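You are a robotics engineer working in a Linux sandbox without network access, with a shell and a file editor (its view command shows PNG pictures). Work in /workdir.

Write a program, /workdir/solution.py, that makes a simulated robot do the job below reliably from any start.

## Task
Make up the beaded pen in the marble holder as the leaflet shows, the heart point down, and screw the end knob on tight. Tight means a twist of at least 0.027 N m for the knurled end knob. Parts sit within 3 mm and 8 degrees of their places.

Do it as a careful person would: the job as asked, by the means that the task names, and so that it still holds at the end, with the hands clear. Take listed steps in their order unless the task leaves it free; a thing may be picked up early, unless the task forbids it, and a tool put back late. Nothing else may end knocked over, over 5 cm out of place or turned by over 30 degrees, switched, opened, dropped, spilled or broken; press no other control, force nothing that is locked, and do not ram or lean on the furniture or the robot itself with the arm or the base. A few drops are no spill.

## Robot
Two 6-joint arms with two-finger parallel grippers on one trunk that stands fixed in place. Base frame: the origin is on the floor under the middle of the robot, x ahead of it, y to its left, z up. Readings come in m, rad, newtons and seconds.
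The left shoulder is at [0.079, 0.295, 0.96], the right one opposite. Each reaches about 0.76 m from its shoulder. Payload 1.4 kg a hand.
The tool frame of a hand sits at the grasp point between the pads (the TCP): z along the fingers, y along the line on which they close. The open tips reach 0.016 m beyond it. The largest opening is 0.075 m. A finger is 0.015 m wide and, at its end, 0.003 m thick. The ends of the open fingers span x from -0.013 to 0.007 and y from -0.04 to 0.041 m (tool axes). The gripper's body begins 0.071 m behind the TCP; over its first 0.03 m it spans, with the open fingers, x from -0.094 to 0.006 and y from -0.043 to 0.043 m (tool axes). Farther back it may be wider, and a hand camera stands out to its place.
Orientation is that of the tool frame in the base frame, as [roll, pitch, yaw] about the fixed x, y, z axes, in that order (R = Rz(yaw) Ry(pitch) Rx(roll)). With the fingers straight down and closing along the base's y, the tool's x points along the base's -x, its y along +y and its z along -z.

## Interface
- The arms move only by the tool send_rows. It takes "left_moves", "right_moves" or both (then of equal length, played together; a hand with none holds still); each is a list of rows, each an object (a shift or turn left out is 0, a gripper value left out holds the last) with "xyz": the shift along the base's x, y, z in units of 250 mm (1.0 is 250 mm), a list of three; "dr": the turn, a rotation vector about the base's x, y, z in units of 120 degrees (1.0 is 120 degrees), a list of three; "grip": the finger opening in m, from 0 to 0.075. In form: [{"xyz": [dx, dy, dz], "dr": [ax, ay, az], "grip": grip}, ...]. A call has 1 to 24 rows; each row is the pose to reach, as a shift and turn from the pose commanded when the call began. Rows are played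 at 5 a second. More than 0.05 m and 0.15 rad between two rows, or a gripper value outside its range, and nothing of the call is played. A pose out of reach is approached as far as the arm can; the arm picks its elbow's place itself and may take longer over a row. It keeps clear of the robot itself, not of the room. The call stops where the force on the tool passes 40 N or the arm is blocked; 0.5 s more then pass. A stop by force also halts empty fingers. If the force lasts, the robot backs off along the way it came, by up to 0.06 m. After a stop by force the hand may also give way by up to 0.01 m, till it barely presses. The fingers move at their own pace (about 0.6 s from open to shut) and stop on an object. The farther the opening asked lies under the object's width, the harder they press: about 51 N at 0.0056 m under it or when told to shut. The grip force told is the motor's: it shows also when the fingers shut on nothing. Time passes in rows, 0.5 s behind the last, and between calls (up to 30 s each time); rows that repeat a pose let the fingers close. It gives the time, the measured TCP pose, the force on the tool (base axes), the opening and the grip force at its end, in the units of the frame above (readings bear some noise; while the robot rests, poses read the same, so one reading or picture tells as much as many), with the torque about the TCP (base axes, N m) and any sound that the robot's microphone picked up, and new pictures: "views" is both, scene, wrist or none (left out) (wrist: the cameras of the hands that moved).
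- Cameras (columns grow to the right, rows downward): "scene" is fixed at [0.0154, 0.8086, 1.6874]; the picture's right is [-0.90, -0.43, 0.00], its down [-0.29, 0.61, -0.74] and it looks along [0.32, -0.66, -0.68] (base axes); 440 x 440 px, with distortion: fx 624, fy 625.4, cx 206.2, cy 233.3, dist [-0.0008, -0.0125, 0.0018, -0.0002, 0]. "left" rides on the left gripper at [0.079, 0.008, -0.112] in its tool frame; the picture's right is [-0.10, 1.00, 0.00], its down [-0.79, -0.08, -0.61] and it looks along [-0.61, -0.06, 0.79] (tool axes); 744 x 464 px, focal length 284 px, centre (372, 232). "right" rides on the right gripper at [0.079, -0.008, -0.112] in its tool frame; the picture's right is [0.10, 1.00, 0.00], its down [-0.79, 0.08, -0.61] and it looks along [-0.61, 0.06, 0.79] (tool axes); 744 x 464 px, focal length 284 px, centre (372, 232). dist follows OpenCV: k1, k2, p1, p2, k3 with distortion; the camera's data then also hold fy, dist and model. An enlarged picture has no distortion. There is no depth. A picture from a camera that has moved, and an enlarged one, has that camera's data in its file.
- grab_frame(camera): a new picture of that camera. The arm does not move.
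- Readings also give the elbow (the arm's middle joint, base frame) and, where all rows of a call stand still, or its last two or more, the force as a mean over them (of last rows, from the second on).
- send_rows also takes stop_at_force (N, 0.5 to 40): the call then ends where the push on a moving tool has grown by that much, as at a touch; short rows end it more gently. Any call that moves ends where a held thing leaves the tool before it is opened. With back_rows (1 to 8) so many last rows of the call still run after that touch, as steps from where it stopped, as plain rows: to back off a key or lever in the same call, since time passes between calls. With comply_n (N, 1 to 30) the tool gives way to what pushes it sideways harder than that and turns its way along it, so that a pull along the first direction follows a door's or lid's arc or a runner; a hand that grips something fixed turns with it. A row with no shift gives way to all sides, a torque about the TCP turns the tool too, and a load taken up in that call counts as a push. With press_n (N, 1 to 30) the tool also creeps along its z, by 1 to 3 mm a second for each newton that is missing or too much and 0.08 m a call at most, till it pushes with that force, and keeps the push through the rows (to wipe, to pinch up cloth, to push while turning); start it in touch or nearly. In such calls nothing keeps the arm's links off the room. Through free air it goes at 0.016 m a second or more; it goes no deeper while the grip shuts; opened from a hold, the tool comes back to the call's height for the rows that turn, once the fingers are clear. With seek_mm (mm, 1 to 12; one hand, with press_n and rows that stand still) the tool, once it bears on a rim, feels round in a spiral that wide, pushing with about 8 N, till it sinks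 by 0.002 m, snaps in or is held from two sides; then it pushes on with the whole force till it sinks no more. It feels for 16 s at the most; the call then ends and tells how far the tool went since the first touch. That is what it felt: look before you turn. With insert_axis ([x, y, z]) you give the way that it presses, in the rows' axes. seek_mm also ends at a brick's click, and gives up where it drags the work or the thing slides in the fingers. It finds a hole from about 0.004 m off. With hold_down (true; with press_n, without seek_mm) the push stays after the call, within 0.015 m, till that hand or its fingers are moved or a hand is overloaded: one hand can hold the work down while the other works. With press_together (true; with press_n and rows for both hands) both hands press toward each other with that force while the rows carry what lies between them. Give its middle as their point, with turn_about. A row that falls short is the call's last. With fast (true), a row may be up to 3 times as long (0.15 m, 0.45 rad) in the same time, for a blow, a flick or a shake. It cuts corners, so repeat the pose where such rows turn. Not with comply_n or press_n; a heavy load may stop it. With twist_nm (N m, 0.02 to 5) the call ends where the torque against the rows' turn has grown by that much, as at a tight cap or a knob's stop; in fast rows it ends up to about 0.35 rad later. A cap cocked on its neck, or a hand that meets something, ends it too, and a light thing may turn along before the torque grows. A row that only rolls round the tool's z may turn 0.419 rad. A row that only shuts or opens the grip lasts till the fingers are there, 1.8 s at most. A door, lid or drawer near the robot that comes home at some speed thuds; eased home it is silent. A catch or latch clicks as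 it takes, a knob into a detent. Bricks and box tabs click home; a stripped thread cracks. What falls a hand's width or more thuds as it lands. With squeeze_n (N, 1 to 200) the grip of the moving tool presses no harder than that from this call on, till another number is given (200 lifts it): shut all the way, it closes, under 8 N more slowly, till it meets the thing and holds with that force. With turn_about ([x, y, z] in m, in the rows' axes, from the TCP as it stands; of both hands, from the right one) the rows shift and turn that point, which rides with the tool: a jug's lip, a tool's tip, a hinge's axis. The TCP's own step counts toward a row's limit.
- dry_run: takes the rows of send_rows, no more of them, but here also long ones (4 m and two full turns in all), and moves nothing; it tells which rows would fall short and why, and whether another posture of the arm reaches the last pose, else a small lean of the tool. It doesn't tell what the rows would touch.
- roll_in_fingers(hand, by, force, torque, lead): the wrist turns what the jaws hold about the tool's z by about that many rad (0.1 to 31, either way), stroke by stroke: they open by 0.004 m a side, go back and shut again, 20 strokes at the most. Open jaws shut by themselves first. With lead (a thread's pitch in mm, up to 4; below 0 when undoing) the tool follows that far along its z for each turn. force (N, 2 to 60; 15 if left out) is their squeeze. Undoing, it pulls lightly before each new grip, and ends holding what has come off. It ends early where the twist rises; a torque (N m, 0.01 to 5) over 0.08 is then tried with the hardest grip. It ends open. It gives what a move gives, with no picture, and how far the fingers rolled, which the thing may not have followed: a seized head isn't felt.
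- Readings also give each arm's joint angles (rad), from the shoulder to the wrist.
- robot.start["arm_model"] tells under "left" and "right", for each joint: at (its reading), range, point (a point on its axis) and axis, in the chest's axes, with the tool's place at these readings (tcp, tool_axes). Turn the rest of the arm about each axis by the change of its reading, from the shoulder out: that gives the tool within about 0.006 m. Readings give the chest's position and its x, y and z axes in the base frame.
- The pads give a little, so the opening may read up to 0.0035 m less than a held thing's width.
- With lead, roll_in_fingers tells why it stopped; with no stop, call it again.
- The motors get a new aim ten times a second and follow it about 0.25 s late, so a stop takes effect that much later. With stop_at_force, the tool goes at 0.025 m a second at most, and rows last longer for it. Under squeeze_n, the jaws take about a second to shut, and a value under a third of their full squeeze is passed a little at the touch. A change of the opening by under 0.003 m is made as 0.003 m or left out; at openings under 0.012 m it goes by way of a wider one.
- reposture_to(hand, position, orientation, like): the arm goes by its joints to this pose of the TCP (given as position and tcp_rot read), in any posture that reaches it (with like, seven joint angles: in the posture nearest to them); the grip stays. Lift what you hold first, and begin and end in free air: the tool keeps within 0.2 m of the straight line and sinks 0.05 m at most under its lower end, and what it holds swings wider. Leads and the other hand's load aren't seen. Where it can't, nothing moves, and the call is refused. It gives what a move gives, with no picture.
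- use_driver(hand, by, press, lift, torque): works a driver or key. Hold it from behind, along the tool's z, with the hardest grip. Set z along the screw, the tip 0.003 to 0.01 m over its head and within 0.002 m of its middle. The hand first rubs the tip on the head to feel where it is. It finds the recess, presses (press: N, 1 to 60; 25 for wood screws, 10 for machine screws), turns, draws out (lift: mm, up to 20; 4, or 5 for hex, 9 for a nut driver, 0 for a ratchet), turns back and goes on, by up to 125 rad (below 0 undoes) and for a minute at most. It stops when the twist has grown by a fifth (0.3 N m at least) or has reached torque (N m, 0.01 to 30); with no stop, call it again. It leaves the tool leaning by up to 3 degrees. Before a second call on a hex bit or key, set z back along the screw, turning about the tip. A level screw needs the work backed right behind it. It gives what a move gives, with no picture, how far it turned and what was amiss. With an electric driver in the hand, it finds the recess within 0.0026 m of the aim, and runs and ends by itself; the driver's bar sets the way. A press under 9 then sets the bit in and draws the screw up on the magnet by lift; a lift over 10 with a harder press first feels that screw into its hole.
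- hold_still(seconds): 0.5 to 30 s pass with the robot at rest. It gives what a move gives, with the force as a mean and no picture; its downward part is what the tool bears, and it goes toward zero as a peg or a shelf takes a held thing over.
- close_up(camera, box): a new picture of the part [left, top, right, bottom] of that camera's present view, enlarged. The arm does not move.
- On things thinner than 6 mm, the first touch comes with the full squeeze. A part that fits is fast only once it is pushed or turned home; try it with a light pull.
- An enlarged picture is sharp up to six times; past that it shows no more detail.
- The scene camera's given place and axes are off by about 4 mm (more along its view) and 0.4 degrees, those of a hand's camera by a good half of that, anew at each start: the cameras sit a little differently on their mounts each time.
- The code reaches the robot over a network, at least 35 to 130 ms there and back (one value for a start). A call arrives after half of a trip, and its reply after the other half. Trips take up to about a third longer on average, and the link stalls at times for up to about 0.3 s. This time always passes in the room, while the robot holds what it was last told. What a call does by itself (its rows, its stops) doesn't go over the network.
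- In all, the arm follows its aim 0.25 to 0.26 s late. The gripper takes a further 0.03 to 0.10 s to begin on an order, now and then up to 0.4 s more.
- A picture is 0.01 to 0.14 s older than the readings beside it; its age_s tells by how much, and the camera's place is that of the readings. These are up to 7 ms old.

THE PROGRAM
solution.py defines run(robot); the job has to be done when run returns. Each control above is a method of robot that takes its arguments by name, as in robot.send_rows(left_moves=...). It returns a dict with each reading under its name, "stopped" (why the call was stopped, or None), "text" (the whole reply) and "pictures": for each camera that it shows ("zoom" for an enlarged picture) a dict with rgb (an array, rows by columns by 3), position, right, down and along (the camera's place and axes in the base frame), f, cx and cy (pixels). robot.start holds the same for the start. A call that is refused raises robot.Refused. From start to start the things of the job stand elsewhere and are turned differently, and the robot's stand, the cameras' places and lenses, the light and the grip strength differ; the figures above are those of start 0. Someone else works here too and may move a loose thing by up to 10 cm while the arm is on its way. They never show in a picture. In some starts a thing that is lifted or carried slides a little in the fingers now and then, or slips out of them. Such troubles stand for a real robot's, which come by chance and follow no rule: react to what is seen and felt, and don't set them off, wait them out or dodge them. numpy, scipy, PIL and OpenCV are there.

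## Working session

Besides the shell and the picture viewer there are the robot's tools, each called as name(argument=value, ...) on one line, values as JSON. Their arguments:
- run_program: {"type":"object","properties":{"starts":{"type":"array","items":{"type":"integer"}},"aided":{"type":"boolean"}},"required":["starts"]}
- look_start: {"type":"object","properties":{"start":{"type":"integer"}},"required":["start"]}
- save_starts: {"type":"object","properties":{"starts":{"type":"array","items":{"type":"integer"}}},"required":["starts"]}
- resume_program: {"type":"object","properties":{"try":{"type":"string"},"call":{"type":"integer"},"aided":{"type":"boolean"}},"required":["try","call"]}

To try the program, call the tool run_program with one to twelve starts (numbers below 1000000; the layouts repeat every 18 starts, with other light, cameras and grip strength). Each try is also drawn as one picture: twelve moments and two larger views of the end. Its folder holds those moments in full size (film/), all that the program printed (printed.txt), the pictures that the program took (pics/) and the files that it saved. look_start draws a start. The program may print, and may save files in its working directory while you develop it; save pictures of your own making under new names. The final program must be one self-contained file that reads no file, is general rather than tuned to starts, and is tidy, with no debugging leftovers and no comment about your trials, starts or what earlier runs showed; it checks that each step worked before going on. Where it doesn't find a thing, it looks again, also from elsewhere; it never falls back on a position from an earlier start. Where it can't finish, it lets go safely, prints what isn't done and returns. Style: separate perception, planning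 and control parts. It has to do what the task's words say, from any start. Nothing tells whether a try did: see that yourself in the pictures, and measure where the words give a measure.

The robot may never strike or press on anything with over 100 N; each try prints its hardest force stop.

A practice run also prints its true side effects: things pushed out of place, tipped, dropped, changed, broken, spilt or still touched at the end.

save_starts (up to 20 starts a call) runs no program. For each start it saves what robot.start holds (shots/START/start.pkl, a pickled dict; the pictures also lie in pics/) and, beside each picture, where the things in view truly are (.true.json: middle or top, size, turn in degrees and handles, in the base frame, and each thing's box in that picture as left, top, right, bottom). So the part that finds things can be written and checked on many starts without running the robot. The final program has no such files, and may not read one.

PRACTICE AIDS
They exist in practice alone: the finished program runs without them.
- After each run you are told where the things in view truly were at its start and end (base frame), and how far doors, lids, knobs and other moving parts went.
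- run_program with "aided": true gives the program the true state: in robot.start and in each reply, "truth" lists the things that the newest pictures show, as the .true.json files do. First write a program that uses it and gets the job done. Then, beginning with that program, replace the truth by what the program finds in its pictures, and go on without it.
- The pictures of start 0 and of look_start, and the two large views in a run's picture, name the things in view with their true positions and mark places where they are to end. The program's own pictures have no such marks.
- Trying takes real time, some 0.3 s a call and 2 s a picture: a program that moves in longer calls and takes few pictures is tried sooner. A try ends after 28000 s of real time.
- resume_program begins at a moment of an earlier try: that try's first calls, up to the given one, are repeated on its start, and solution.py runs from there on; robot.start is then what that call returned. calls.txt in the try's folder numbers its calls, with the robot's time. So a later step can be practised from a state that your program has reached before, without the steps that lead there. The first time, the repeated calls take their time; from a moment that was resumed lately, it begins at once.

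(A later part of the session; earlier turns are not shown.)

```bash
cd /workdir; cat dev/lg.sh dev/devrun.py dev/rec.py dev/an3.py
```

```text
#!/bin/bash
# lg.sh RUNDIR [from] [to]  short log
awk -v a=${2:-0} -v b=${3:-99999} -F'[][]' '{n=$2+0; if(n>=a&&n<=b) print}' /workdir/runs/$1/log.txt | grep -v "^\[[0-9]*\]  \+\(pen\|socket\|load\)" | cut -c1-${W:-170}
"""dev wrapper: logs, saved views, checkpoints"""
from harness import *
import traceback
np.set_printoptions(precision=1,suppress=True,linewidth=200)
LOG=[None];T0=time.time()
def log(*a):
    if LOG[0] is None: LOG[0]=open('log.txt','w')
    print('[%d]'%COUNT[0],*[__import__('re').sub(r'array|np.float64|\.0(?=\D)','',str(round(x,2) if isinstance(x,float) else x)).replace('  ',' ') for x in a],file=LOG[0],flush=True)
def mm(v): return np.round(np.asarray(v,float)*1000,1)
def dg(v): return np.round(np.degrees(v),1)
def keep(v):
    w=copy.copy(v);w.rgb=None;w.cache={};v.n=w.n=COUNT[0]
    os.makedirs('v',exist_ok=True);pickle.dump((w,dict(TRUTH)),open('v/%d.pkl'%COUNT[0],'wb'))
    cv2.imwrite('v/%d.png'%COUNT[0],v.rgb[...,::-1],[cv2.IMWRITE_PNG_COMPRESSION,1])
def wrap_fn(owner,name,after=None,before=None):
    f=getattr(owner,name)
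    @functools.wraps(f)
    def g(*a,**k):
        if before: before(*a,**k)
        r=f(*a,**k)
        if after: after(r,*a,**k)
        return r
    setattr(owner,name,g)
KN={'purple bead':PURPLE,'gold spacer':SPACER,'heart bead':HEART,'green bead':GREEN,'knurled end knob':KNOB,'pen barrel':BARREL}
NK={v.name:k for k,v in KN.items()}
def truth_of(kind,p):
    ts=TRUTH.get(NK[kind.name])
    if not ts: return ''
    t=min(ts,key=lambda t:norm(np.array(t['centre'])-p))
    return 'T-off %s yaw %s tilt %s'%(mm(p-np.array(t['centre'])),t['yaw'],t['tilt'])
def pd(p): return 'None' if p is None else '%s %s ax%s yaw%d %s'%(p.kind.name,mm(p.p),dg(p.axis[:2]) if p.axis[2]>0.9 else 'lying %d/%d'%(dg(heading(p.axis)),dg(np.arcsin(p.axis[2]))),dg(heading(p.R[:,0])),truth_of(p.kind,p.p))
def gd(g):
    R=g.load.picked_with;u=g.load.turn[:,2]
    return '%s yaw%4d tilt%3d lean%3d hold%3d w%4.1f o%2d gz%.1f c%.2f'%(g.planner.model.side[0],np.degrees(heading(np.cross(R[:,1],UP))),np.degrees(np.arctan2(-R[2,0],-R[2,2])),np.degrees(np.arcsin(R[2,1])),np.degrees(np.arctan2(-u[0],-u[2])),g.load.width*1000,g.opening*1000,g.load.offset[2]*1000,g.cost)
FITS=[];CALLS=[]
def ns(views): return [getattr(v,'n',None) for v in views]
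def record(name):
    def b(views,*a,**k):
        FITS.clear();os.makedirs('c',exist_ok=True)
        vs=[]
        for v in views: w=copy.copy(v);w.rgb=None;w.cache={};vs.append(w)
        pickle.dump((vs,a,k,dict(TRUTH)),open('c/%d_%s_%d.pkl'%(COUNT[0],name,len(CALLS)),'wb'));CALLS.append(name)
    return b
def sup(): return np.round(max(FITS,key=lambda f:f.support).supports,2).tolist() if FITS else None
def kind_reduce(k): return (getattr,(sys.modules['lib'].KINDS_,k.name))
class _K: pass
def _kind(name): return [k for k in KN.values() if k.name==name][0]
Kind.__reduce__=lambda k:(_kind,(k.name,))
SENDS=[]
def install():
    def bs(a,aims,grip=None,**o): a._b=(a.motors.copy(),a.joints.copy(),a.aim.copy(),a.lag.state.copy())
    wrap_fn(Arm,'send',lambda r,a,aims,grip=None,**o:SENDS.append((COUNT[0],a.side,*a._b,np.array(aims),a.motors.copy(),a.joints.copy(),grip,o,getattr(a,'_path',None))) or setattr(a,'_path',None),bs)
    wrap_fn(Arm,'follow',None,lambda a,path,free=True,**o:setattr(a,'_path',(np.array(path),free)))
    wrap_fn(Arm,'zoom',lambda v,*a,**k:keep(v));wrap_fn(Arm,'look',lambda v,*a,**k:keep(v))
    wrap_fn(lib,'fit_outline',lambda f,*a,**k:FITS.append(f))
    wrap_fn(lib,'calibrate',lambda r,*a:log('calib %.2f'%r))
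    wrap_fn(lib,'read_scene',lambda s,*a:log('scene table',mm(s.table),'holder',mm(s.holder),'pen',bool(s.pen),'walls',len(s.walls),'blocks',len(s.blocks),[(p.kind.name[:3],*mm(p.p).astype(int).tolist()) for p in s.parts]),record('read_scene'))
    wrap_fn(lib,'identify',lambda p,V,s:log('identify',ns(V),s.kind.name,mm(s.p),'->',pd(p),sup()),record('identify'))
    wrap_fn(lib,'relocate',lambda p,V,s:log(' relocate',ns(V),p and mm(p.p-s.p),pd(p),sup()),record('relocate'))
    wrap_fn(lib,'locate_socket',lambda r,V,g:log(' socket',ns(V),r and (mm(r[0]),mm(r[0]-g),dg(r[1])),[(t['centre'],t['yaw']) for t in TRUTH.get('marble pen holder',[])]),record('locate_socket'))
    wrap_fn(lib,'locate_load',lambda r,V,l:log('  load',ns(V),'off',mm((r[0].p-V[0].tcp)@V[0].tool),pd(r[0]),sup(),len(FITS),r[1][1].centre-V[1].centre),record('locate_load'))
    wrap_fn(lib,'locate_pen',lambda r,V,*a,**k:log('  pen',ns(V),pd(r[0]),sup()),record('locate_pen'))
    wrap_fn(lib,'height_on_pen',lambda r,V,pen,K,e:log('  height',K.name,r and mm(r),'expected',mm(e),sup()),record('height_on_pen'))
    wrap_fn(Job,'pick',lambda a,j,g,p:log('picked opening',mm(a.opening)),lambda j,g,p:log('PICK',p.kind.name,gd(g)))
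    wrap_fn(Arm,'shut',lambda r,a,s:log('  shut',s,mm(a.opening),'at',mm(a.pose[0])))
    wrap_fn(Job,'put_down',None,lambda j,a,pose=None:log('PUT DOWN',pose and mm(pose[0])))
    wrap_fn(Arm,'landing',lambda r,a,p,t:log('  landing miss',mm(r[0]),'wrist',mm((r[1]-a.joints)[WRIST])))
    wrap_fn(Arm,'dip',lambda r,a,by:log('  dip',mm(by),'went',mm(a.model.pose(a._b[1])[0][2]-a.pose[0][2]),mm(a.motors-a._b[0])))
    wrap_fn(Job,'measure',lambda r,j,w:log(' => across, along',mm(r)))
    wrap_fn(Job,'post_watcher',lambda r,c,w,t,l:log(' watcher dist',mm(norm(w.partner.view().place-t)),'elev',90-dg(angle_between(w.partner.view().place-t,UP)),'az diff',dg(wrap(heading(w.partner.view().place-t)-heading(w.view().place-t))),'worker yaw',dg(heading(np.cross(w.pose[1][:,1],UP)))))
    wrap_fn(Screwing,'stroke',lambda r,s,R,sq,**k:log(' stroke',sq,k,r,'yaw',dg(heading(np.cross(s.arm.pose[1][:,1],UP)))))
    wrap_fn(Screwing,'run',None,lambda s:log('SCREW',s.arm.side,dg(heading(np.cross(s.first[:,1],UP))),dg(heading(np.cross(s.last[:,1],UP))),'tilt',dg(np.arccos(-s.first[2,2]))))
    def cp(j,*a):
        log('---- step',j.placed,'real %ds'%(time.time()-T0),'cpu %ds'%time.process_time())
        for V in j.views.values():
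            for v in V: v.cache={}
        pickle.dump((j,dict(TRUTH),COUNT[0]),open('cp%d.pkl'%COUNT[0],'wb'))
    wrap_fn(Job,'fetch',None,cp);wrap_fn(Job,'deliver',None,cp)
    wrap_fn(Screwing,'__init__',None,lambda s,c:cp(JOB[0]))
    f=Setback.__init__
    def init(e,*a): f(e,*a);log('SETBACK',*a)
    Setback.__init__=init
JOB=[None]
def go(robot,resume=None,setbacks=3):
    lib.MOST_SETBACKS=setbacks
    install();r=attach(robot)
    try:
        if resume:
            j=JOB[0]=restore(resume);skip=[Crew.withdraw,Job.take_stock]
            def once(o,n):
                f=getattr(o,n)
                def g(*a): setattr(o,n,f)
                setattr(o,n,g)
            once(Crew,'withdraw');once(Job,'take_stock')
        else: j=JOB[0]=Job(r)
        j.run()
    except Exception:
        log(traceback.format_exc());print(traceback.format_exc()[-1500:])
    pickle.dump(SENDS,open('sends.pkl','wb'))
    log('END real %ds'%(time.time()-T0),'cpu %ds'%time.process_time())
from devrun import *
import glob
def run_dir(r): return '/workdir/runs/%03d_start%s'%(int(r.split('.')[0]),r.split('.')[1]) if '.' in str(r) else glob.glob('/workdir/runs/%03d_*'%int(r))[0]
def fill(d,v):
    for dd in [d]+sorted(glob.glob('/workdir/runs/*_'+d.split('_')[-1]),reverse=True):
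        f=dd+'/v/%d.png'%v.n
        if os.path.exists(f) and dd<=d: v.rgb=cv2.imread(f)[...,::-1].copy();return v
def view(r,n):
    d=run_dir(r);v,T=pickle.load(open(d+'/v/%d.pkl'%n,'rb'));return fill(d,v),T
def call(r,n,name):
    d=run_dir(r);f=sorted(glob.glob(d+'/c/%d_%s_*.pkl'%(n,name)),key=lambda f:int(f.split('_')[-1][:-4]))[0]
    V,a,k,T=pickle.load(open(f,'rb'));return [fill(d,v) for v in V],a,k,T
def calls(r,name):
    return sorted({int(os.path.basename(f).split('_')[0]) for f in glob.glob(run_dir(r)+'/c/*_%s_*.pkl'%name)})
def over(v,items,like=None):
    im=None
    for pieces,p,R in items: im=draw(v,pieces,p,R,im=im,like=like)
    if im is None: im=v.rgb[...,::-1].copy()
    im=up(im);cv2.putText(im,str(v.n),(4,14),0,0.5,(0,255,255));return im
if __name__=='__main__':
    r=sys.argv[1];ims=[]
    for a in sys.argv[2:]:
        n,name=(a.split(':')+['view'])[:2];n=int(n)
        if name=='view': ims.append(over(view(r,n)[0],[]));continue
        if name=='load':
            V,a,k,T=call(r,n,'locate_load');p,V=locate_load(V,*a);ims+=[over(v,[(p.kind.pieces,p.p,p.R)]) for v in V]
        if name=='pen':
            V,a,k,T=call(r,n,'locate_pen');p,V=locate_pen(V,*a,**k);ims+=[over(v,[(pen_pieces(a[1]),p.p,p.R)]) for v in V]
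        if name in('id','re'):
            V,a,k,T=call(r,n,'identify' if name=='id' else 'relocate');p=(identify if name=='id' else relocate)(V,*a) or a[0];ims+=[over(v,[(p.kind.pieces,p.p,p.R)]) for v in (V if name=='id' else V[-1:])]
    sheet(ims,scale=float(os.environ.get('S',1)),cols=int(os.environ.get('C',2)))
# replay recorded load / identify / relocate calls with the current code
from rec import *
wrap_fn(lib,"fit_outline",lambda f,*a,**k:FITS.append(f))
what=sys.argv[1]
for r in sys.argv[2:]:
    if what=='load':
        for n in calls(r,'locate_load'):
            V,a,k,T=call(r,n,'locate_load');TRUTH.update(T);FITS.clear()
            try: p,W=locate_load(V,*a);s='%s off %s turn %s'%(pd(p),mm((p.p-V[0].tcp)@V[0].tool),dg(rotvec(p.R@a[0].part(V[0].tcp,V[0].tool).R.T)@V[0].tool)[1])
            except Setback as e: s='FAIL'
            if len(FITS)>1 or s=='FAIL': print(r,n,s,np.round(FITS[0].supports,2).tolist(),sup())
    if what=='id':
        for name in('identify','relocate'):
          for n in calls(r,name):
            V,a,k,T=call(r,n,name);TRUTH.update(T);FITS.clear();p=getattr(lib,name)(V,*a);print(r,n,name[:2],pd(p),sup(),[round(spill(v,p.kind.pieces,p.p,p.R),2) for v in V] if p else '')
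```

```bash
cd /workdir; W=200 dev/lg.sh 032_start5 | tail -60; cat runs/032_start5/printed.txt | tail
```

```text
[215]  relocate [209, 211, 215] [0.1 1.3 0.5] gold spacer [460.3 245.8 737.6] ax[-0. 0.] yaw0 T-off [ 2.3 0.8 -6.4] yaw 17 tilt 0 [0.88, 0.93, 0.92]
[220]  shut 5 12.9 at [456.1 246.7 748.9]
[221] picked opening 12.9
[221] ---- step 4 real 382s cpu 66s
[223] SETBACK the right camera cannot get a view of the work
[227]  => across, along [ 0.5 31.9]
[227]  watcher dist 309.5 elev 9.7 az diff 63.9 worker yaw -14.8
[230]  => across, along [2.1 6.8]
[230]  landing miss 1.5 wrist [4.7 5.5]
[233]  => across, along [1.3 6.5]
[233]  landing miss 1.0 wrist [ 0.2 -5.7]
[236]  => across, along [0.9 6.6]
[236]  landing miss 1.4 wrist [-4.1 5.3]
[239]  => across, along [1.8 7.1]
[239]  landing miss 1.3 wrist [ 2. -6.7]
[242]  => across, along [0.4 6.9]
[242]  landing miss 0.4 wrist [-1.8 0.2]
[243]  dip 14.9 went 13.8 [ 1.2 26.1 2.8 -4.1 0.6 0.6]
[245]  => across, along [ 0.5 -6.9]
[250]  height gold spacer 55.0 expected 55.0 [0.73, 0.68]
[251] ---- step 5 real 422s cpu 72s
[260] identify [256, 260] green bead [638. 32. 738.] -> green bead [637.8 30.7 738.5] ax[0. 0.] yaw0 T-off [ 1.8 -1.3 -8.5] yaw -23 tilt 0 [0.98, 0.99]
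[260] PICK green bead l yaw -15 tilt 45 lean 0 hold 45 w16 o28 gz12 c0.27
[266]  relocate [256, 260, 266] [-0. -0.9 0.3] green bead [637.8 29.8 738.8] ax[-0. 0.] yaw0 T-off [ 1.8 -2.2 -8.2] yaw -23 tilt 0 [1, 0.97, 1]
[271]  shut 3 13.7 at [632.7 31. 746.5]
[272] picked opening 13.7
[272] ---- step 5 real 459s cpu 78s
[274] SETBACK the right camera cannot get a view of the work
[278]  => across, along [ 2.5 31.7]
[278]  watcher dist 336.6 elev 2.4 az diff 56.5 worker yaw -15.0
[281]  => across, along [1.5 7.9]
[281]  landing miss 1.0 wrist [1.8 4.8]
[284]  => across, along [0.3 7.1]
[284]  landing miss 0.5 wrist [-2.7 0.6]
[285]  dip 15.1 went 16.1 [ 0.8 28.9 4.2 -3.2 1.9 0.5]
[287]  => across, along [ 1.6 -8.5]
[292]  height green bead 66.2 expected 66.0 [0.93, 0.98]
[293] ---- step 6 real 497s cpu 82s
[293] PICK end knob l yaw -15 tilt 29 lean 0 hold 29 w14 o26 gz11.2 c0.23
[300]  relocate [48, 51, 300] [ 0.1 -0.6 0.3] end knob [461. 134.3 742.1] ax[-0. 0.] yaw0 T-off [ 2. -0.7 -5.9] yaw 33 tilt 0 [0.95, 1, 1]
[304]  shut 5 13.7 at [456.3 135.1 749.5]
[305] picked opening 13.7
[305] ---- step 6 real 510s cpu 83s
[307] SETBACK the right camera cannot get a view of the work
[311]  => across, along [ 2.5 31.1]
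[311]  watcher dist 332.7 elev 6.2 az diff 31.9 worker yaw -5.3
[314]  => across, along [1.7 8. ]
[314]  landing miss 0.9 wrist [ 2.6 -3.7]
[317]  => across, along [1.1 8.3]
[317]  landing miss 0.4 wrist [0.5 2.3]
[318]  dip 12.3 went 8.9 [-0.2 16.6 1.2 -1.9 -4.2 -0.2]
[320]  dip -10.0 went -7.9 [ -1.3 -19.3  3.4  3.9 -1.6 -0.4]
[322] SETBACK the pen is not where it stood
[322] SETBACK the left arm cannot reach there
[352] scene table 731.0 holder [628. 252. 775.] pen True walls 1 blocks 10 [('pur', 494, -460, 753), ('hea', 500, -186, 753), ('end', 160, -82, 733), ('end', 172, -50, 753), ('end', 538, 290, 743)]
[357] SETBACK the pen is not where it stood
[385] scene table 731.0 holder [630. 254. 775.] pen True walls 1 blocks 10 [('pur', 494, -460, 753), ('hea', 500, -188, 753), ('end', 160, -86, 733), ('end', 174, -50, 753), ('end', 160, -108, 753)]
[390] SETBACK the pen is not where it stood
[391] PUT DOWN None
[402] END real 768s cpu 107s
Setback: the left arm cannot reach there
Setback: the pen is not where it stood
Setback: the pen is not where it stood
Not done: the end knob is not in place; the knob is not tight
```

```bash
cd /workdir; cat dev/harness.py
```

```text
import sys,os,pickle,time
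sys.path.insert(0,'/workdir/dev')
from lib import *
import lib
np.set_printoptions(precision=1,suppress=True,linewidth=170)
REAL=[None];TRUTH={};COUNT=[0]
class Proxy:
    def __getattr__(s,n):
        if n.startswith('__'): raise AttributeError(n)
        a=getattr(REAL[0],n)
        if not callable(a) or isinstance(a,type): return a
        def f(**k):
            r=a(**k);COUNT[0]+=1;note(r)
            return r
        return f
def note(r):
    T=r.get('truth')
    if T:
        names={t['name'] for t in T}
        for n in names: TRUTH[n]=[t for t in T if t['name']==n]
def attach(robot):
    REAL[0]=robot;note(robot.start);return Proxy()
def checkpoint(name,state):
    pickle.dump((state,TRUTH,COUNT[0]),open(name+'.pkl','wb'));print('checkpoint',name,'call',COUNT[0])
def restore(path):
    state,T,n=pickle.load(open(path,'rb'));TRUTH.update(T);COUNT[0]=n;return state
def save(v,name):
    cv2.imwrite(name+'.png',np.rot90(v.rgb,2)[...,::-1]);pickle.dump((v,dict(TRUTH)),open(name+'.view','wb'))
def sheet(files,out='/workdir/a.png',cols=2,scale=1.0):
    ims=[cv2.imread(f) if isinstance(f,str) else f for f in files]
    ims=[cv2.resize(i,(int(744*scale),int(464*scale)),interpolation=cv2.INTER_AREA) for i in ims]
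    for i,f in zip(ims,files):
        if isinstance(f,str): cv2.putText(i,os.path.basename(f)[:-4],(4,14),0,0.5,(0,255,255))
    while len(ims)%cols: ims.append(ims[0]*0)
    cv2.imwrite(out,np.vstack([np.hstack(ims[i:i+cols]) for i in range(0,len(ims),cols)]))
def ld(n):
    v,T=pickle.load(open(n if n.endswith('.view') else n+'.view','rb'))
    if not hasattr(v,'other_hand'):
        v.other_hand=getattr(v,'other',None) if v.model.side=='right' else None
        v.model.white=np.array([0.02,0.04])
    v.update();return v,T
def draw(v,pieces,p,R,shift=(0,0),im=None,like=None):
    if im is None:
        im=v.rgb[...,::-1].copy() if like is None else cv2.cvtColor((likeness(v,like)*255).astype(np.uint8),cv2.COLOR_GRAY2BGR)
    for c,X,u,n in outline(v,pieces,p,R):
        for a in u+shift: cv2.circle(im,tuple(np.round((a-.5)*16).astype(int)),12,(255,255,0),-1,cv2.LINE_AA,4)
    return im
def up(im): return np.rot90(im,2).copy()
```

```bash
cd /workdir; export OMP_NUM_THREADS=1; awk -F'[][]' '{n=$2+0; if(n>=305&&n<=330) print}' runs/032_start5/log.txt | cut -c1-200; S=0.66 C=3 python3 dev/rec.py 32.5 316 317 321 322 310 311; sed -n 315,335p runs/032_start5/calls.txt | cut -c1-200
```

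```text
[305] picked opening 13.7
[305] ---- step 6 real 510s cpu 83s
[307] SETBACK the right camera cannot get a view of the work
[311]  load [310, 311] off [-1.5 -0.3 10. ] end knob [558. 131.5 939. ] ax[-1.5 -0.7] yaw9 T-off [ 4. -0.5 -6. ] yaw 43 tilt 2 [1, 0.75] 1 [-1.8 5.8]
[311]  pen [310, 311] pen barrel [558.6 132.7 820.9] ax[-1.5 -0.6] yaw0 T-off [ 1.6 -0.3 -6.1] yaw -28 tilt 2 [0.69, 0.65]
[311]  => across, along [ 2.5 31.1]
[311]  watcher dist 332.7 elev 6.2 az diff 31.9 worker yaw -5.3
[314]  load [313, 314] off [-2.1 -0.4 11. ] end knob [558.5 131.9 914.9] ax[-2.2 -0.3] yaw10 T-off [ 4.5 -1.1 -7.1] yaw 44 tilt 3 [1, 0.83] 1 [-1.5 10.2]
[314]  pen [313, 314] pen barrel [558.6 132.2 819.8] ax[-1. -0.3] yaw0 T-off [ 1.6 -0.8 -7.2] yaw -28 tilt 2 [0.76, 0.68]
[314]  => across, along [1.7 8. ]
[314]  landing miss 0.9 wrist [ 2.6 -3.7]
[317]  load [316, 317] off [-2.5 -0.5 11.7] end knob [559.3 131.4 914.9] ax[-2.2 -0.2] yaw10 T-off [ 6.3 -0.6 -7.1] yaw 44 tilt 3 [0.97, 0.92] 1 [-0.7 9.5]
[317]  pen [316, 317] pen barrel [560.2 132.7 819.6] ax[-0.9 -0.3] yaw0 T-off [ 3.2 -0.3 -7.4] yaw -28 tilt 2 [0.73, 0.69]
[317]  => across, along [1.1 8.3]
[317]  landing miss 0.4 wrist [0.5 2.3]
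[318]  dip 12.3 went 8.9 [-0.2 16.6 1.2 -1.9 -4.2 -0.2]
[320]  dip -10.0 went -7.9 [ -1.3 -19.3  3.4  3.9 -1.6 -0.4]
[322]  load [321, 322] off [-0.1 -0.3 8.7] end knob [555.3 133.6 915.3] axlying 146/52 yaw-16 T-off [ 2.3 0.6 -5.7] yaw 15 tilt 3 [0.97, 0.17] 8 [-3.1 -1.9]
[322] SETBACK the pen is not where it stood
[322] SETBACK the left arm cannot reach there
315 713.1 s send_rows
316 713.2 s close_up
317 713.3 s close_up
318 717.5 s send_rows
319 720.7 s send_rows
320 723.9 s send_rows
321 724.0 s close_up
322 724.2 s close_up
323 727.8 s send_rows
324 733.1 s send_rows
325 738.5 s send_rows
326 739.7 s send_rows
327 742.8 s send_rows
328 742.9 s grab_frame
329 747.4 s send_rows
330 747.5 s grab_frame
331 751.2 s send_rows
332 751.3 s grab_frame
333 755.6 s send_rows
334 755.7 s grab_frame
335 760.6 s send_rows
```

View /workdir/a.png

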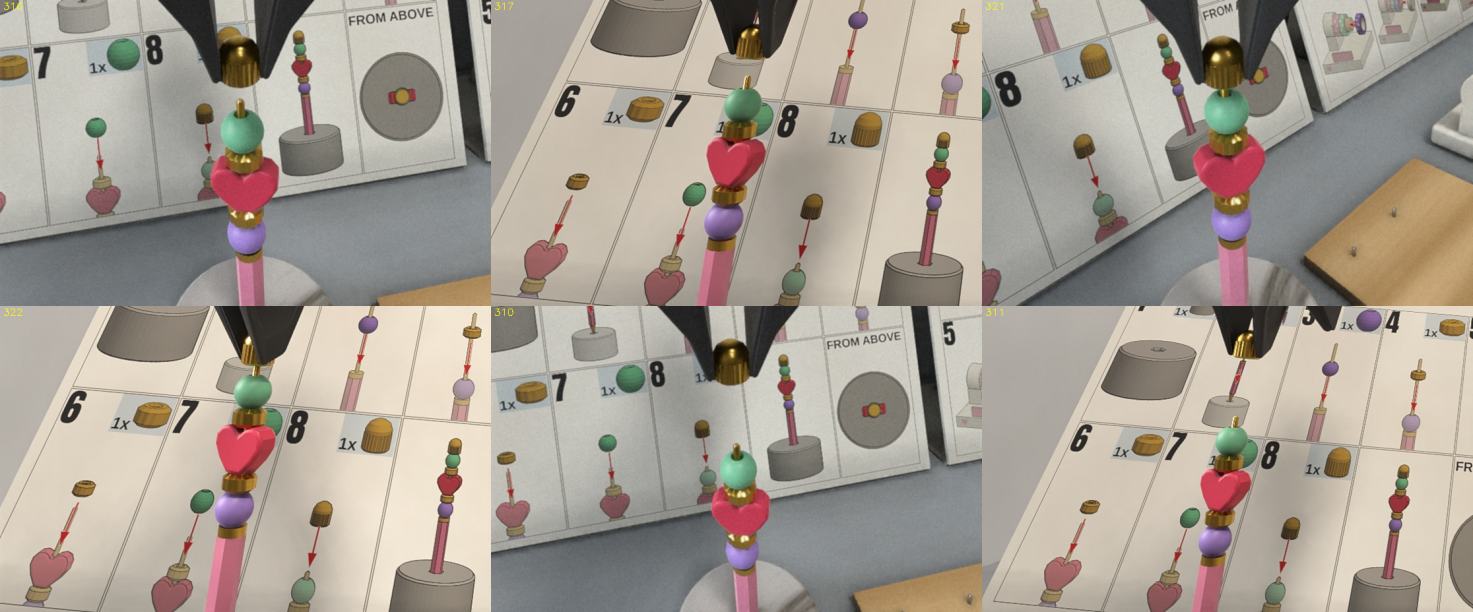

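```bash
cd /workdir; export OMP_NUM_THREADS=1; grep -n "SETBACK\|step" runs/032_start6/log.txt | cut -c1-150; awk -F'[][]' '{n=$2+0; if(n>=335&&n<=440) print}' runs/032_start6/log.txt | cut -c1-170 | tail -90
```

```text
4:[46] SETBACK the holder's socket does not show
8:[90] ---- step 0 real 190s cpu 40s
14:[109] ---- step 0 real 209s cpu 42s
15:[112] SETBACK the right camera cannot get a view of the work
26:[127] ---- step 1 real 234s cpu 46s
32:[148] ---- step 1 real 256s cpu 48s
33:[150] SETBACK the right camera cannot get a view of the work
52:[168] ---- step 2 real 288s cpu 52s
57:[186] ---- step 2 real 309s cpu 54s
58:[188] SETBACK the left camera cannot get a view of the work
85:[213] ---- step 3 real 346s cpu 61s
91:[234] ---- step 3 real 378s cpu 67s
92:[236] SETBACK the right camera cannot get a view of the work
111:[255] ---- step 4 real 416s cpu 74s
117:[273] ---- step 4 real 443s cpu 77s
118:[275] SETBACK the right camera cannot get a view of the work
158:[310] ---- step 5 real 504s cpu 86s
164:[326] ---- step 5 real 522s cpu 88s
165:[328] SETBACK the right camera cannot get a view of the work
188:[349] ---- step 6 real 554s cpu 93s
194:[368] ---- step 6 real 576s cpu 96s
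195:[370] SETBACK the right camera cannot get a view of the work
300:[453] SETBACK the knob does not go onto the rod
303:[503] ---- step 6 real 773s cpu 130s
304:[503] ---- step 6 real 773s cpu 130s
305:[507] SETBACK the right camera cannot get a view of the work
352:[548] SETBACK the end knob sticks on the rod
[368] picked opening 13.3
[368] ---- step 6 real 576s cpu 96s
[370] SETBACK the right camera cannot get a view of the work
[373]  load [372, 373] off [ 0.4 -0.9 9.6] end knob [561.3 40.2 936.6] ax[ 3.2 -1.5] yaw20 T-off [-5.7 3.2 -1.4] yaw -27 tilt 4 [0.93, 0.8] 1 [ 7.6 -5.2]
[373]  pen [372, 373] pen barrel [559.7 42.6 823.1] ax[ 3.6 -1.4] yaw0 T-off [-5.3 3.6 -3.9] yaw 2 tilt 2 [0.75, 0.49]
[373]  => across, along [ 5.5 26.5]
[373]  watcher dist 291.9 elev 12.1 az diff 45.4 worker yaw -10.0
[376]  load [375, 376] off [ 0.1 -1.1 10.1] end knob [565.5 40. 918.5] ax[ 2.8 -1.1] yaw20 T-off [-4.5 4. -2.5] yaw -27 tilt 3 [1, 0.8] 1 [ 6.8 -5.6]
[376]  pen [375, 376] pen barrel [560.9 43.5 821.5] ax[ 5.1 -1.9] yaw0 T-off [-4.1 4.5 -5.5] yaw 2 tilt 2 [0.82, 0.51]
[376]  => across, along [ 3.7 10.1]
[376]  landing miss 3.6 wrist [-13.3 10.8]
[379]  load [378, 379] off [-0.1 -1.2 10.5] end knob [569.6 40.8 921.4] ax[ 1.8 -1.4] yaw20 T-off [-4.4 3.8 -2.6] yaw -27 tilt 2 [1, 0.86] 1 [ 8. -5.1]
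[379]  pen [378, 379] pen barrel [560.2 42.7 821.6] ax[ 5.5 -1.9] yaw0 T-off [-4.8 3.7 -5.4] yaw 2 tilt 2 [0.86, 0.5]
[379]  => across, along [ 1.3 13.2]
[379]  landing miss 1.5 wrist [-0.1 -7.9]
[382]  load [381, 382] off [-0.3 -1.2 10.6] end knob [569.2 39.5 916.7] ax[ 4.5 -1.4] yaw20 T-off [-3.8 3.5 -2.3] yaw -27 tilt 5 [1, 0.8] 1 [10.1 -6.6]
[382]  pen [381, 382] pen barrel [561.1 42.6 821.7] ax[ 5.6 -2.1] yaw0 T-off [-3.9 3.6 -5.3] yaw 2 tilt 2 [0.86, 0.48]
[382]  => across, along [1.1 8.4]
[382]  landing miss 1.0 wrist [-4.2 0.9]
[385]  load [384, 385] off [-0.4 -1.2 10.9] end knob [570.7 39.6 913.4] ax[ 4.4 -1.4] yaw20 T-off [-4.3 3.6 -2.6] yaw -27 tilt 5 [1, 0.87] 1 [ 8.6 -6.5]
[385]  pen [384, 385] pen barrel [560.9 42.8 821.6] ax[ 5.7 -2. ] yaw0 T-off [-4.1 3.8 -5.4] yaw 2 tilt 2 [0.88, 0.5]
[385]  => across, along [0.8 5.4]
[385]  landing miss 0.9 wrist [ 3.3 -2.2]
[386]  dip 9.4 went 3.4 [ 0.3 8.4 -3.8 -1.  1.5 -0.9]
[388]  dip -10.0 went -26.7 [ -0. -45.3 -9.5  9.6 -0.1  0.1]
[390]  load [389, 390] off [-1. -1.2 11.1] end knob [570.  39.7 932. ] ax[ 4.2 -1.4] yaw-10 T-off [-4.  1.7 -3. ] yaw -58 tilt 10 [0.91, 0] 8 [ 3.4 -1. ]
[390]  pen [389, 390] pen barrel [556.7 41.9 821.9] ax[ 3. -2.3] yaw0 T-off [-6.3 2.9 -5.1] yaw 2 tilt 1 [0.72, 0.51]
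[390]  => across, along [ 7.7 23.6]
[393]  load [392, 393] off [-1.1 -1.2 11.2] end knob [561.1 39.1 921.3] ax[ 2.9 -2.1] yaw20 T-off [-3.9 4.1 -3.7] yaw -28 tilt 8 [1, 0.83] 1 [ 8.2 -1.1]
[393]  pen [392, 393] pen barrel [559.9 43. 820. ] ax[ 4.2 -1.8] yaw0 T-off [-3.1 4. -7. ] yaw 2 tilt 1 [0.86, 0.48]
[393]  => across, along [ 6.2 14.2]
[393]  landing miss 6.2 wrist [-23.  18.6]
[396]  load [395, 396] off [-1.1 -1.2 11.2] end knob [568.6 39.3 917.6] ax[ 3.7 -1.1] yaw20 T-off [-3.4 3.3 -2.4] yaw -28 tilt 8 [1, 0.92] 1 [ 9. -3.4]
[396]  pen [395, 396] pen barrel [560.3 43.1 820.5] ax[ 4.4 -2. ] yaw0 T-off [-2.7 4.1 -6.5] yaw 2 tilt 1 [0.84, 0.47]
[396]  => across, along [ 1.1 10.6]
[396]  landing miss 1.0 wrist [4.1 0.3]
[399]  load [398, 399] off [-1.2 -1.2 11.3] end knob [566.6 40.3 913.7] ax[ 4.6 -1.4] yaw20 T-off [-3.4 4.3 -3.3] yaw -28 tilt 8 [1, 0.92] 1 [ 7.5 -2.1]
[399]  pen [398, 399] pen barrel [559.9 43.3 820.3] ax[ 4.4 -2. ] yaw0 T-off [-3.1 4.3 -6.7] yaw 2 tilt 1 [0.85, 0.48]
[399]  => across, along [0.7 6.7]
[399]  landing miss 0.8 wrist [-3.2 0.1]
[400]  dip 10.7 went 2.9 [-0.5 7.4 -2.1 2.6 -0. -0.2]
[402]  dip -10.0 went -8.0 [ -1. -19.2  7.5  0.7  0.  -0. ]
[404]  load [403, 404] off [-1.1 -1.2 11.3] end knob [565.1 40.2 918.1] ax[ 4.5 -2.3] yaw-9 T-off [-4.9 2.2 -2.9] yaw -58 tilt 8 [1, 0] 8 [ 6.1 -1.3]
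[404]  pen [403, 404] pen barrel [558.4 42.6 821.8] ax[ 3.7 -1.7] yaw0 T-off [-5.6 2.6 -5.2] yaw 0 tilt 1 [0.79, 0.48]
[404]  => across, along [0.6 9.5]
[407]  load [406, 407] off [-1.1 -1.2 11.3] end knob [564.7 39.4 917.4] ax[ 3.1 -1.4] yaw20 T-off [-3.3 3.4 -2.6] yaw -28 tilt 6 [1, 0.83] 1 [ 7.9 -1.6]
[407]  pen [406, 407] pen barrel [560.5 43.4 820.7] ax[ 4.8 -1.1] yaw0 T-off [-3.5 3.4 -6.3] yaw 0 tilt 1 [0.74, 0.49]
[407]  => across, along [4.3 9.8]
[407]  landing miss 4.1 wrist [-11.3 18.6]
[410]  load [409, 410] off [-1. -1.3 11.2] end knob [568.1 40.4 919.1] ax[ 2.6 -1.7] yaw20 T-off [-3.9 3.4 -2.9] yaw -27 tilt 5 [1, 0.92] 1 [ 7.5 -2.1]
[410]  pen [409, 410] pen barrel [560.6 43.6 820.8] ax[ 5.2 -1. ] yaw0 T-off [-3.4 3.6 -6.2] yaw 0 tilt 1 [0.74, 0.5]
[410]  => across, along [ 1.7 11.6]
[410]  landing miss 1.4 wrist [-1.6 7.3]
[413]  load [412, 413] off [-1. -1.3 11.1] end knob [568.5 42.1 919.5] ax[ 2.9 -2.3] yaw20 T-off [-3.5 3.1 -2.5] yaw -27 tilt 5 [1, 0.83] 1 [ 7.6 -2.6]
[413]  pen [412, 413] pen barrel [560.3 43.4 821. ] ax[ 5.3 -1. ] yaw0 T-off [-3.7 3.4 -6. ] yaw 0 tilt 1 [0.78, 0.51]
[413]  => across, along [ 0.8 11.9]
[413]  landing miss 1.0 wrist [-3.4 -3. ]
[416]  load [415, 416] off [-1. -1.2 11.2] end knob [569.2 40.2 921.6] ax[ 2.9 -1.9] yaw20 T-off [-3.8 3.2 -2.4] yaw -27 tilt 5 [1, 0.75] 1 [ 7.1 -3.4]
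[416]  pen [415, 416] pen barrel [561.  44.1 820.9] ax[ 5.6 -1.1] yaw0 T-off [-3.  4.1 -6.1] yaw 0 tilt 1 [0.8, 0.49]
[416]  => across, along [ 2.2 14.1]
[416]  landing miss 1.8 wrist [-1.7 9.7]
[419]  load [418, 419] off [-1. -1.3 11.2] end knob [570.2 42.2 919.2] ax[ 2.8 -2.4] yaw21 T-off [-3.8 3.2 -2.8] yaw -27 tilt 5 [1, 0.83] 1 [ 7.1 -2.8]
[419]  pen [418, 419] pen barrel [560.2 43.5 821.2] ax[ 5.6 -1. ] yaw0 T-off [-3.8 3.5 -5.8] yaw 0 tilt 1 [0.82, 0.5]
[419]  => across, along [ 1.1 11.6]
[419]  landing miss 1.4 wrist [ 2.7 -7.3]
[422]  load [421, 422] off [-1. -1.3 11.2] end knob [569.4 42.6 920.3] ax[ 3. -2.5] yaw21 T-off [-3.6 3.6 -2.7] yaw -27 tilt 5 [1, 0.83] 1 [ 5.9 -2.3]
[422]  pen [421, 422] pen barrel [560.7 44.1 820.7] ax[ 5.9 -1.2] yaw0 T-off [-3.3 4.1 -6.3] yaw 0 tilt 1 [0.83, 0.46]
[422]  => across, along [ 1.4 13. ]
[422]  landing miss 1.3 wrist [-5.4 -2.3]
[425]  load [424, 425] off [-1. -1.3 11.2] end knob [569.5 42.2 920.7] ax[ 3.1 -2.5] yaw21 T-off [-3.5 3.2 -2.3] yaw -27 tilt 5 [1, 0.75] 1 [ 6.9 -3.5]
[425]  pen [424, 425] pen barrel [561.  44.1 820.8] ax[ 6.1 -1.2] yaw0 T-off [-3.  4.1 -6.2] yaw 0 tilt 1 [0.83, 0.46]
[425]  => across, along [ 1.9 13.3]
[425]  landing miss 1.6 wrist [-7.  0.5]
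[428]  load [427, 428] off [-1.1 -1.3 11.3] end knob [570.4 41.7 920.9] ax[ 3.1 -2.4] yaw21 T-off [-3.6 3.7 -3.1] yaw -27 tilt 4 [1, 0.75] 1 [ 5.6 -2.6]
[428]  pen [427, 428] pen barrel [560.7 44.3 820.6] ax[ 6. -1.1] yaw0 T-off [-3.3 4.3 -6.4] yaw 0 tilt 1 [0.77, 0.45]
[428]  => across, along [ 0.6 13.8]
[428]  landing miss 0.2 wrist [0. 0.8]
[429]  dip 17.8 went 13.1 [ -0.5 31.2 -11.3  4.8  0.4 -0.3]
[431]  dip -10.0 went -12.0 [ -1.1 -18.  -6.2  0.5 -1.7  1.3]
[433]  load [432, 433] off [-1.1 -1.3 11.3] end knob [570.6 41.4 920.5] ax[ 5.1 -0.7] yaw-10 T-off [-4.4 2.4 -2.5] yaw -58 tilt 6 [1, 0] 8 [ 5.1 -2.3]
[433]  pen [432, 433] pen barrel [557.6 41.7 822.3] ax[ 3.6 -2. ] yaw0 T-off [-5.4 2.7 -4.7] yaw 1 tilt 1 [0.69, 0.5]
[433]  => across, along [ 7.3 11.8]
[436]  load [435, 436] off [-1. -1.3 11.3] end knob [563.4 37.7 917. ] ax[ 3.2 -1.2] yaw19 T-off [-3.6 3.7 -3. ] yaw -28 tilt 4 [1, 0.83] 1 [ 6.9 -3.4]
[436]  pen [435, 436] pen barrel [560.1 42.9 821. ] ax[ 3.9 -1.7] yaw0 T-off [-2.9 3.9 -6. ] yaw 1 tilt 1 [0.71, 0.47]
[436]  => across, along [4. 9.2]
[436]  landing miss 4.0 wrist [-9.4 19.8]
[439]  load [438, 439] off [-1. -1.3 11.3] end knob [566.  40.9 918.4] ax[ 2.6 -2. ] yaw20 T-off [-4.  2.9 -2.6] yaw -27 tilt 4 [1, 0.83] 1 [ 6.3 -3.4]
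[439]  pen [438, 439] pen barrel [559.7 42.7 821.2] ax[ 4. -1.4] yaw0 T-off [-3.3 3.7 -5.8] yaw 1 tilt 1 [0.66, 0.48]
[439]  => across, along [ 0.8 10.4]
[439]  landing miss 1.0 wrist [-3.4 -3.1]
```

```bash
cd /workdir; export OMP_NUM_THREADS=1; S=0.66 C=3 python3 dev/rec.py 32.6 385:pen 404:pen 433:pen; head -14 runs/032_start6/log.txt | cut -c1-260
```

```text
[40] calib 0.19
[40] scene table 738.0 holder [494. 102. 782.] pen False walls 2 blocks 9 [('pen', 506, 270, 760), ('pen', 586, 212, 760), ('pur', 430, -70, 755), ('gre', 376, 86, 750), ('hea', 412, 330, 745), ('hea', 436, -208, 760), ('end', 446, -14, 750), ('end', 406, 40, 
[46]  socket [44, 46] None [([0.563, 0.04, 0.762], -178)]
[46] SETBACK the holder's socket does not show
[78] scene table 738.0 holder [554. 44. 782.] pen False walls 2 blocks 9 [('pen', 506, 268, 760), ('pen', 438, -224, 760), ('pur', 428, -70, 760), ('gre', 376, 86, 750), ('hea', 410, 330, 750), ('hea', 438, -238, 760), ('end', 538, -18, 740), ('end', 446, -12,
[83]  socket [81, 83] (([555. , 43.9, 782.2]), ([ 1. , -0.1, 0.2]), (1)) [([0.563, 0.04, 0.762], -178)]
[90] identify [88, 90] end knob [538. -18. 740.] -> gold spacer [535.8 -18.2 740.5] ax[0. 0.] yaw0 T-off [-8.2 2.8 -3.5] yaw 28 tilt 0 [0.93, 1]
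[90] ---- step 0 real 190s cpu 40s
[96] identify [94, 96] pen barrel [506. 268. 760.] -> pen barrel [495.1 241.4 759.7] axlying -109/0 yaw-109 T-off [-7.9 5.4 -1.3] yaw 70 tilt 90 [0.75, 0.65]
[96] PICK pen barrel l yaw-109 tilt-30 lean 0 hold 59 w11.5 o24 gz-5.5 c0.59
[101]  relocate [94, 96, 101] [-1.5 0.5 1.3] pen barrel [493.6 241.9 761. ] axlying -109/0 yaw72 T-off [-9.4 5.9 -0. ] yaw 70 tilt 90 [0.76, 0.62, 0.79]
[108]  shut 25 11.0 at [503.1 266.5 770.8]
[109] picked opening 11.0
[109] ---- step 0 real 209s cpu 42s
```

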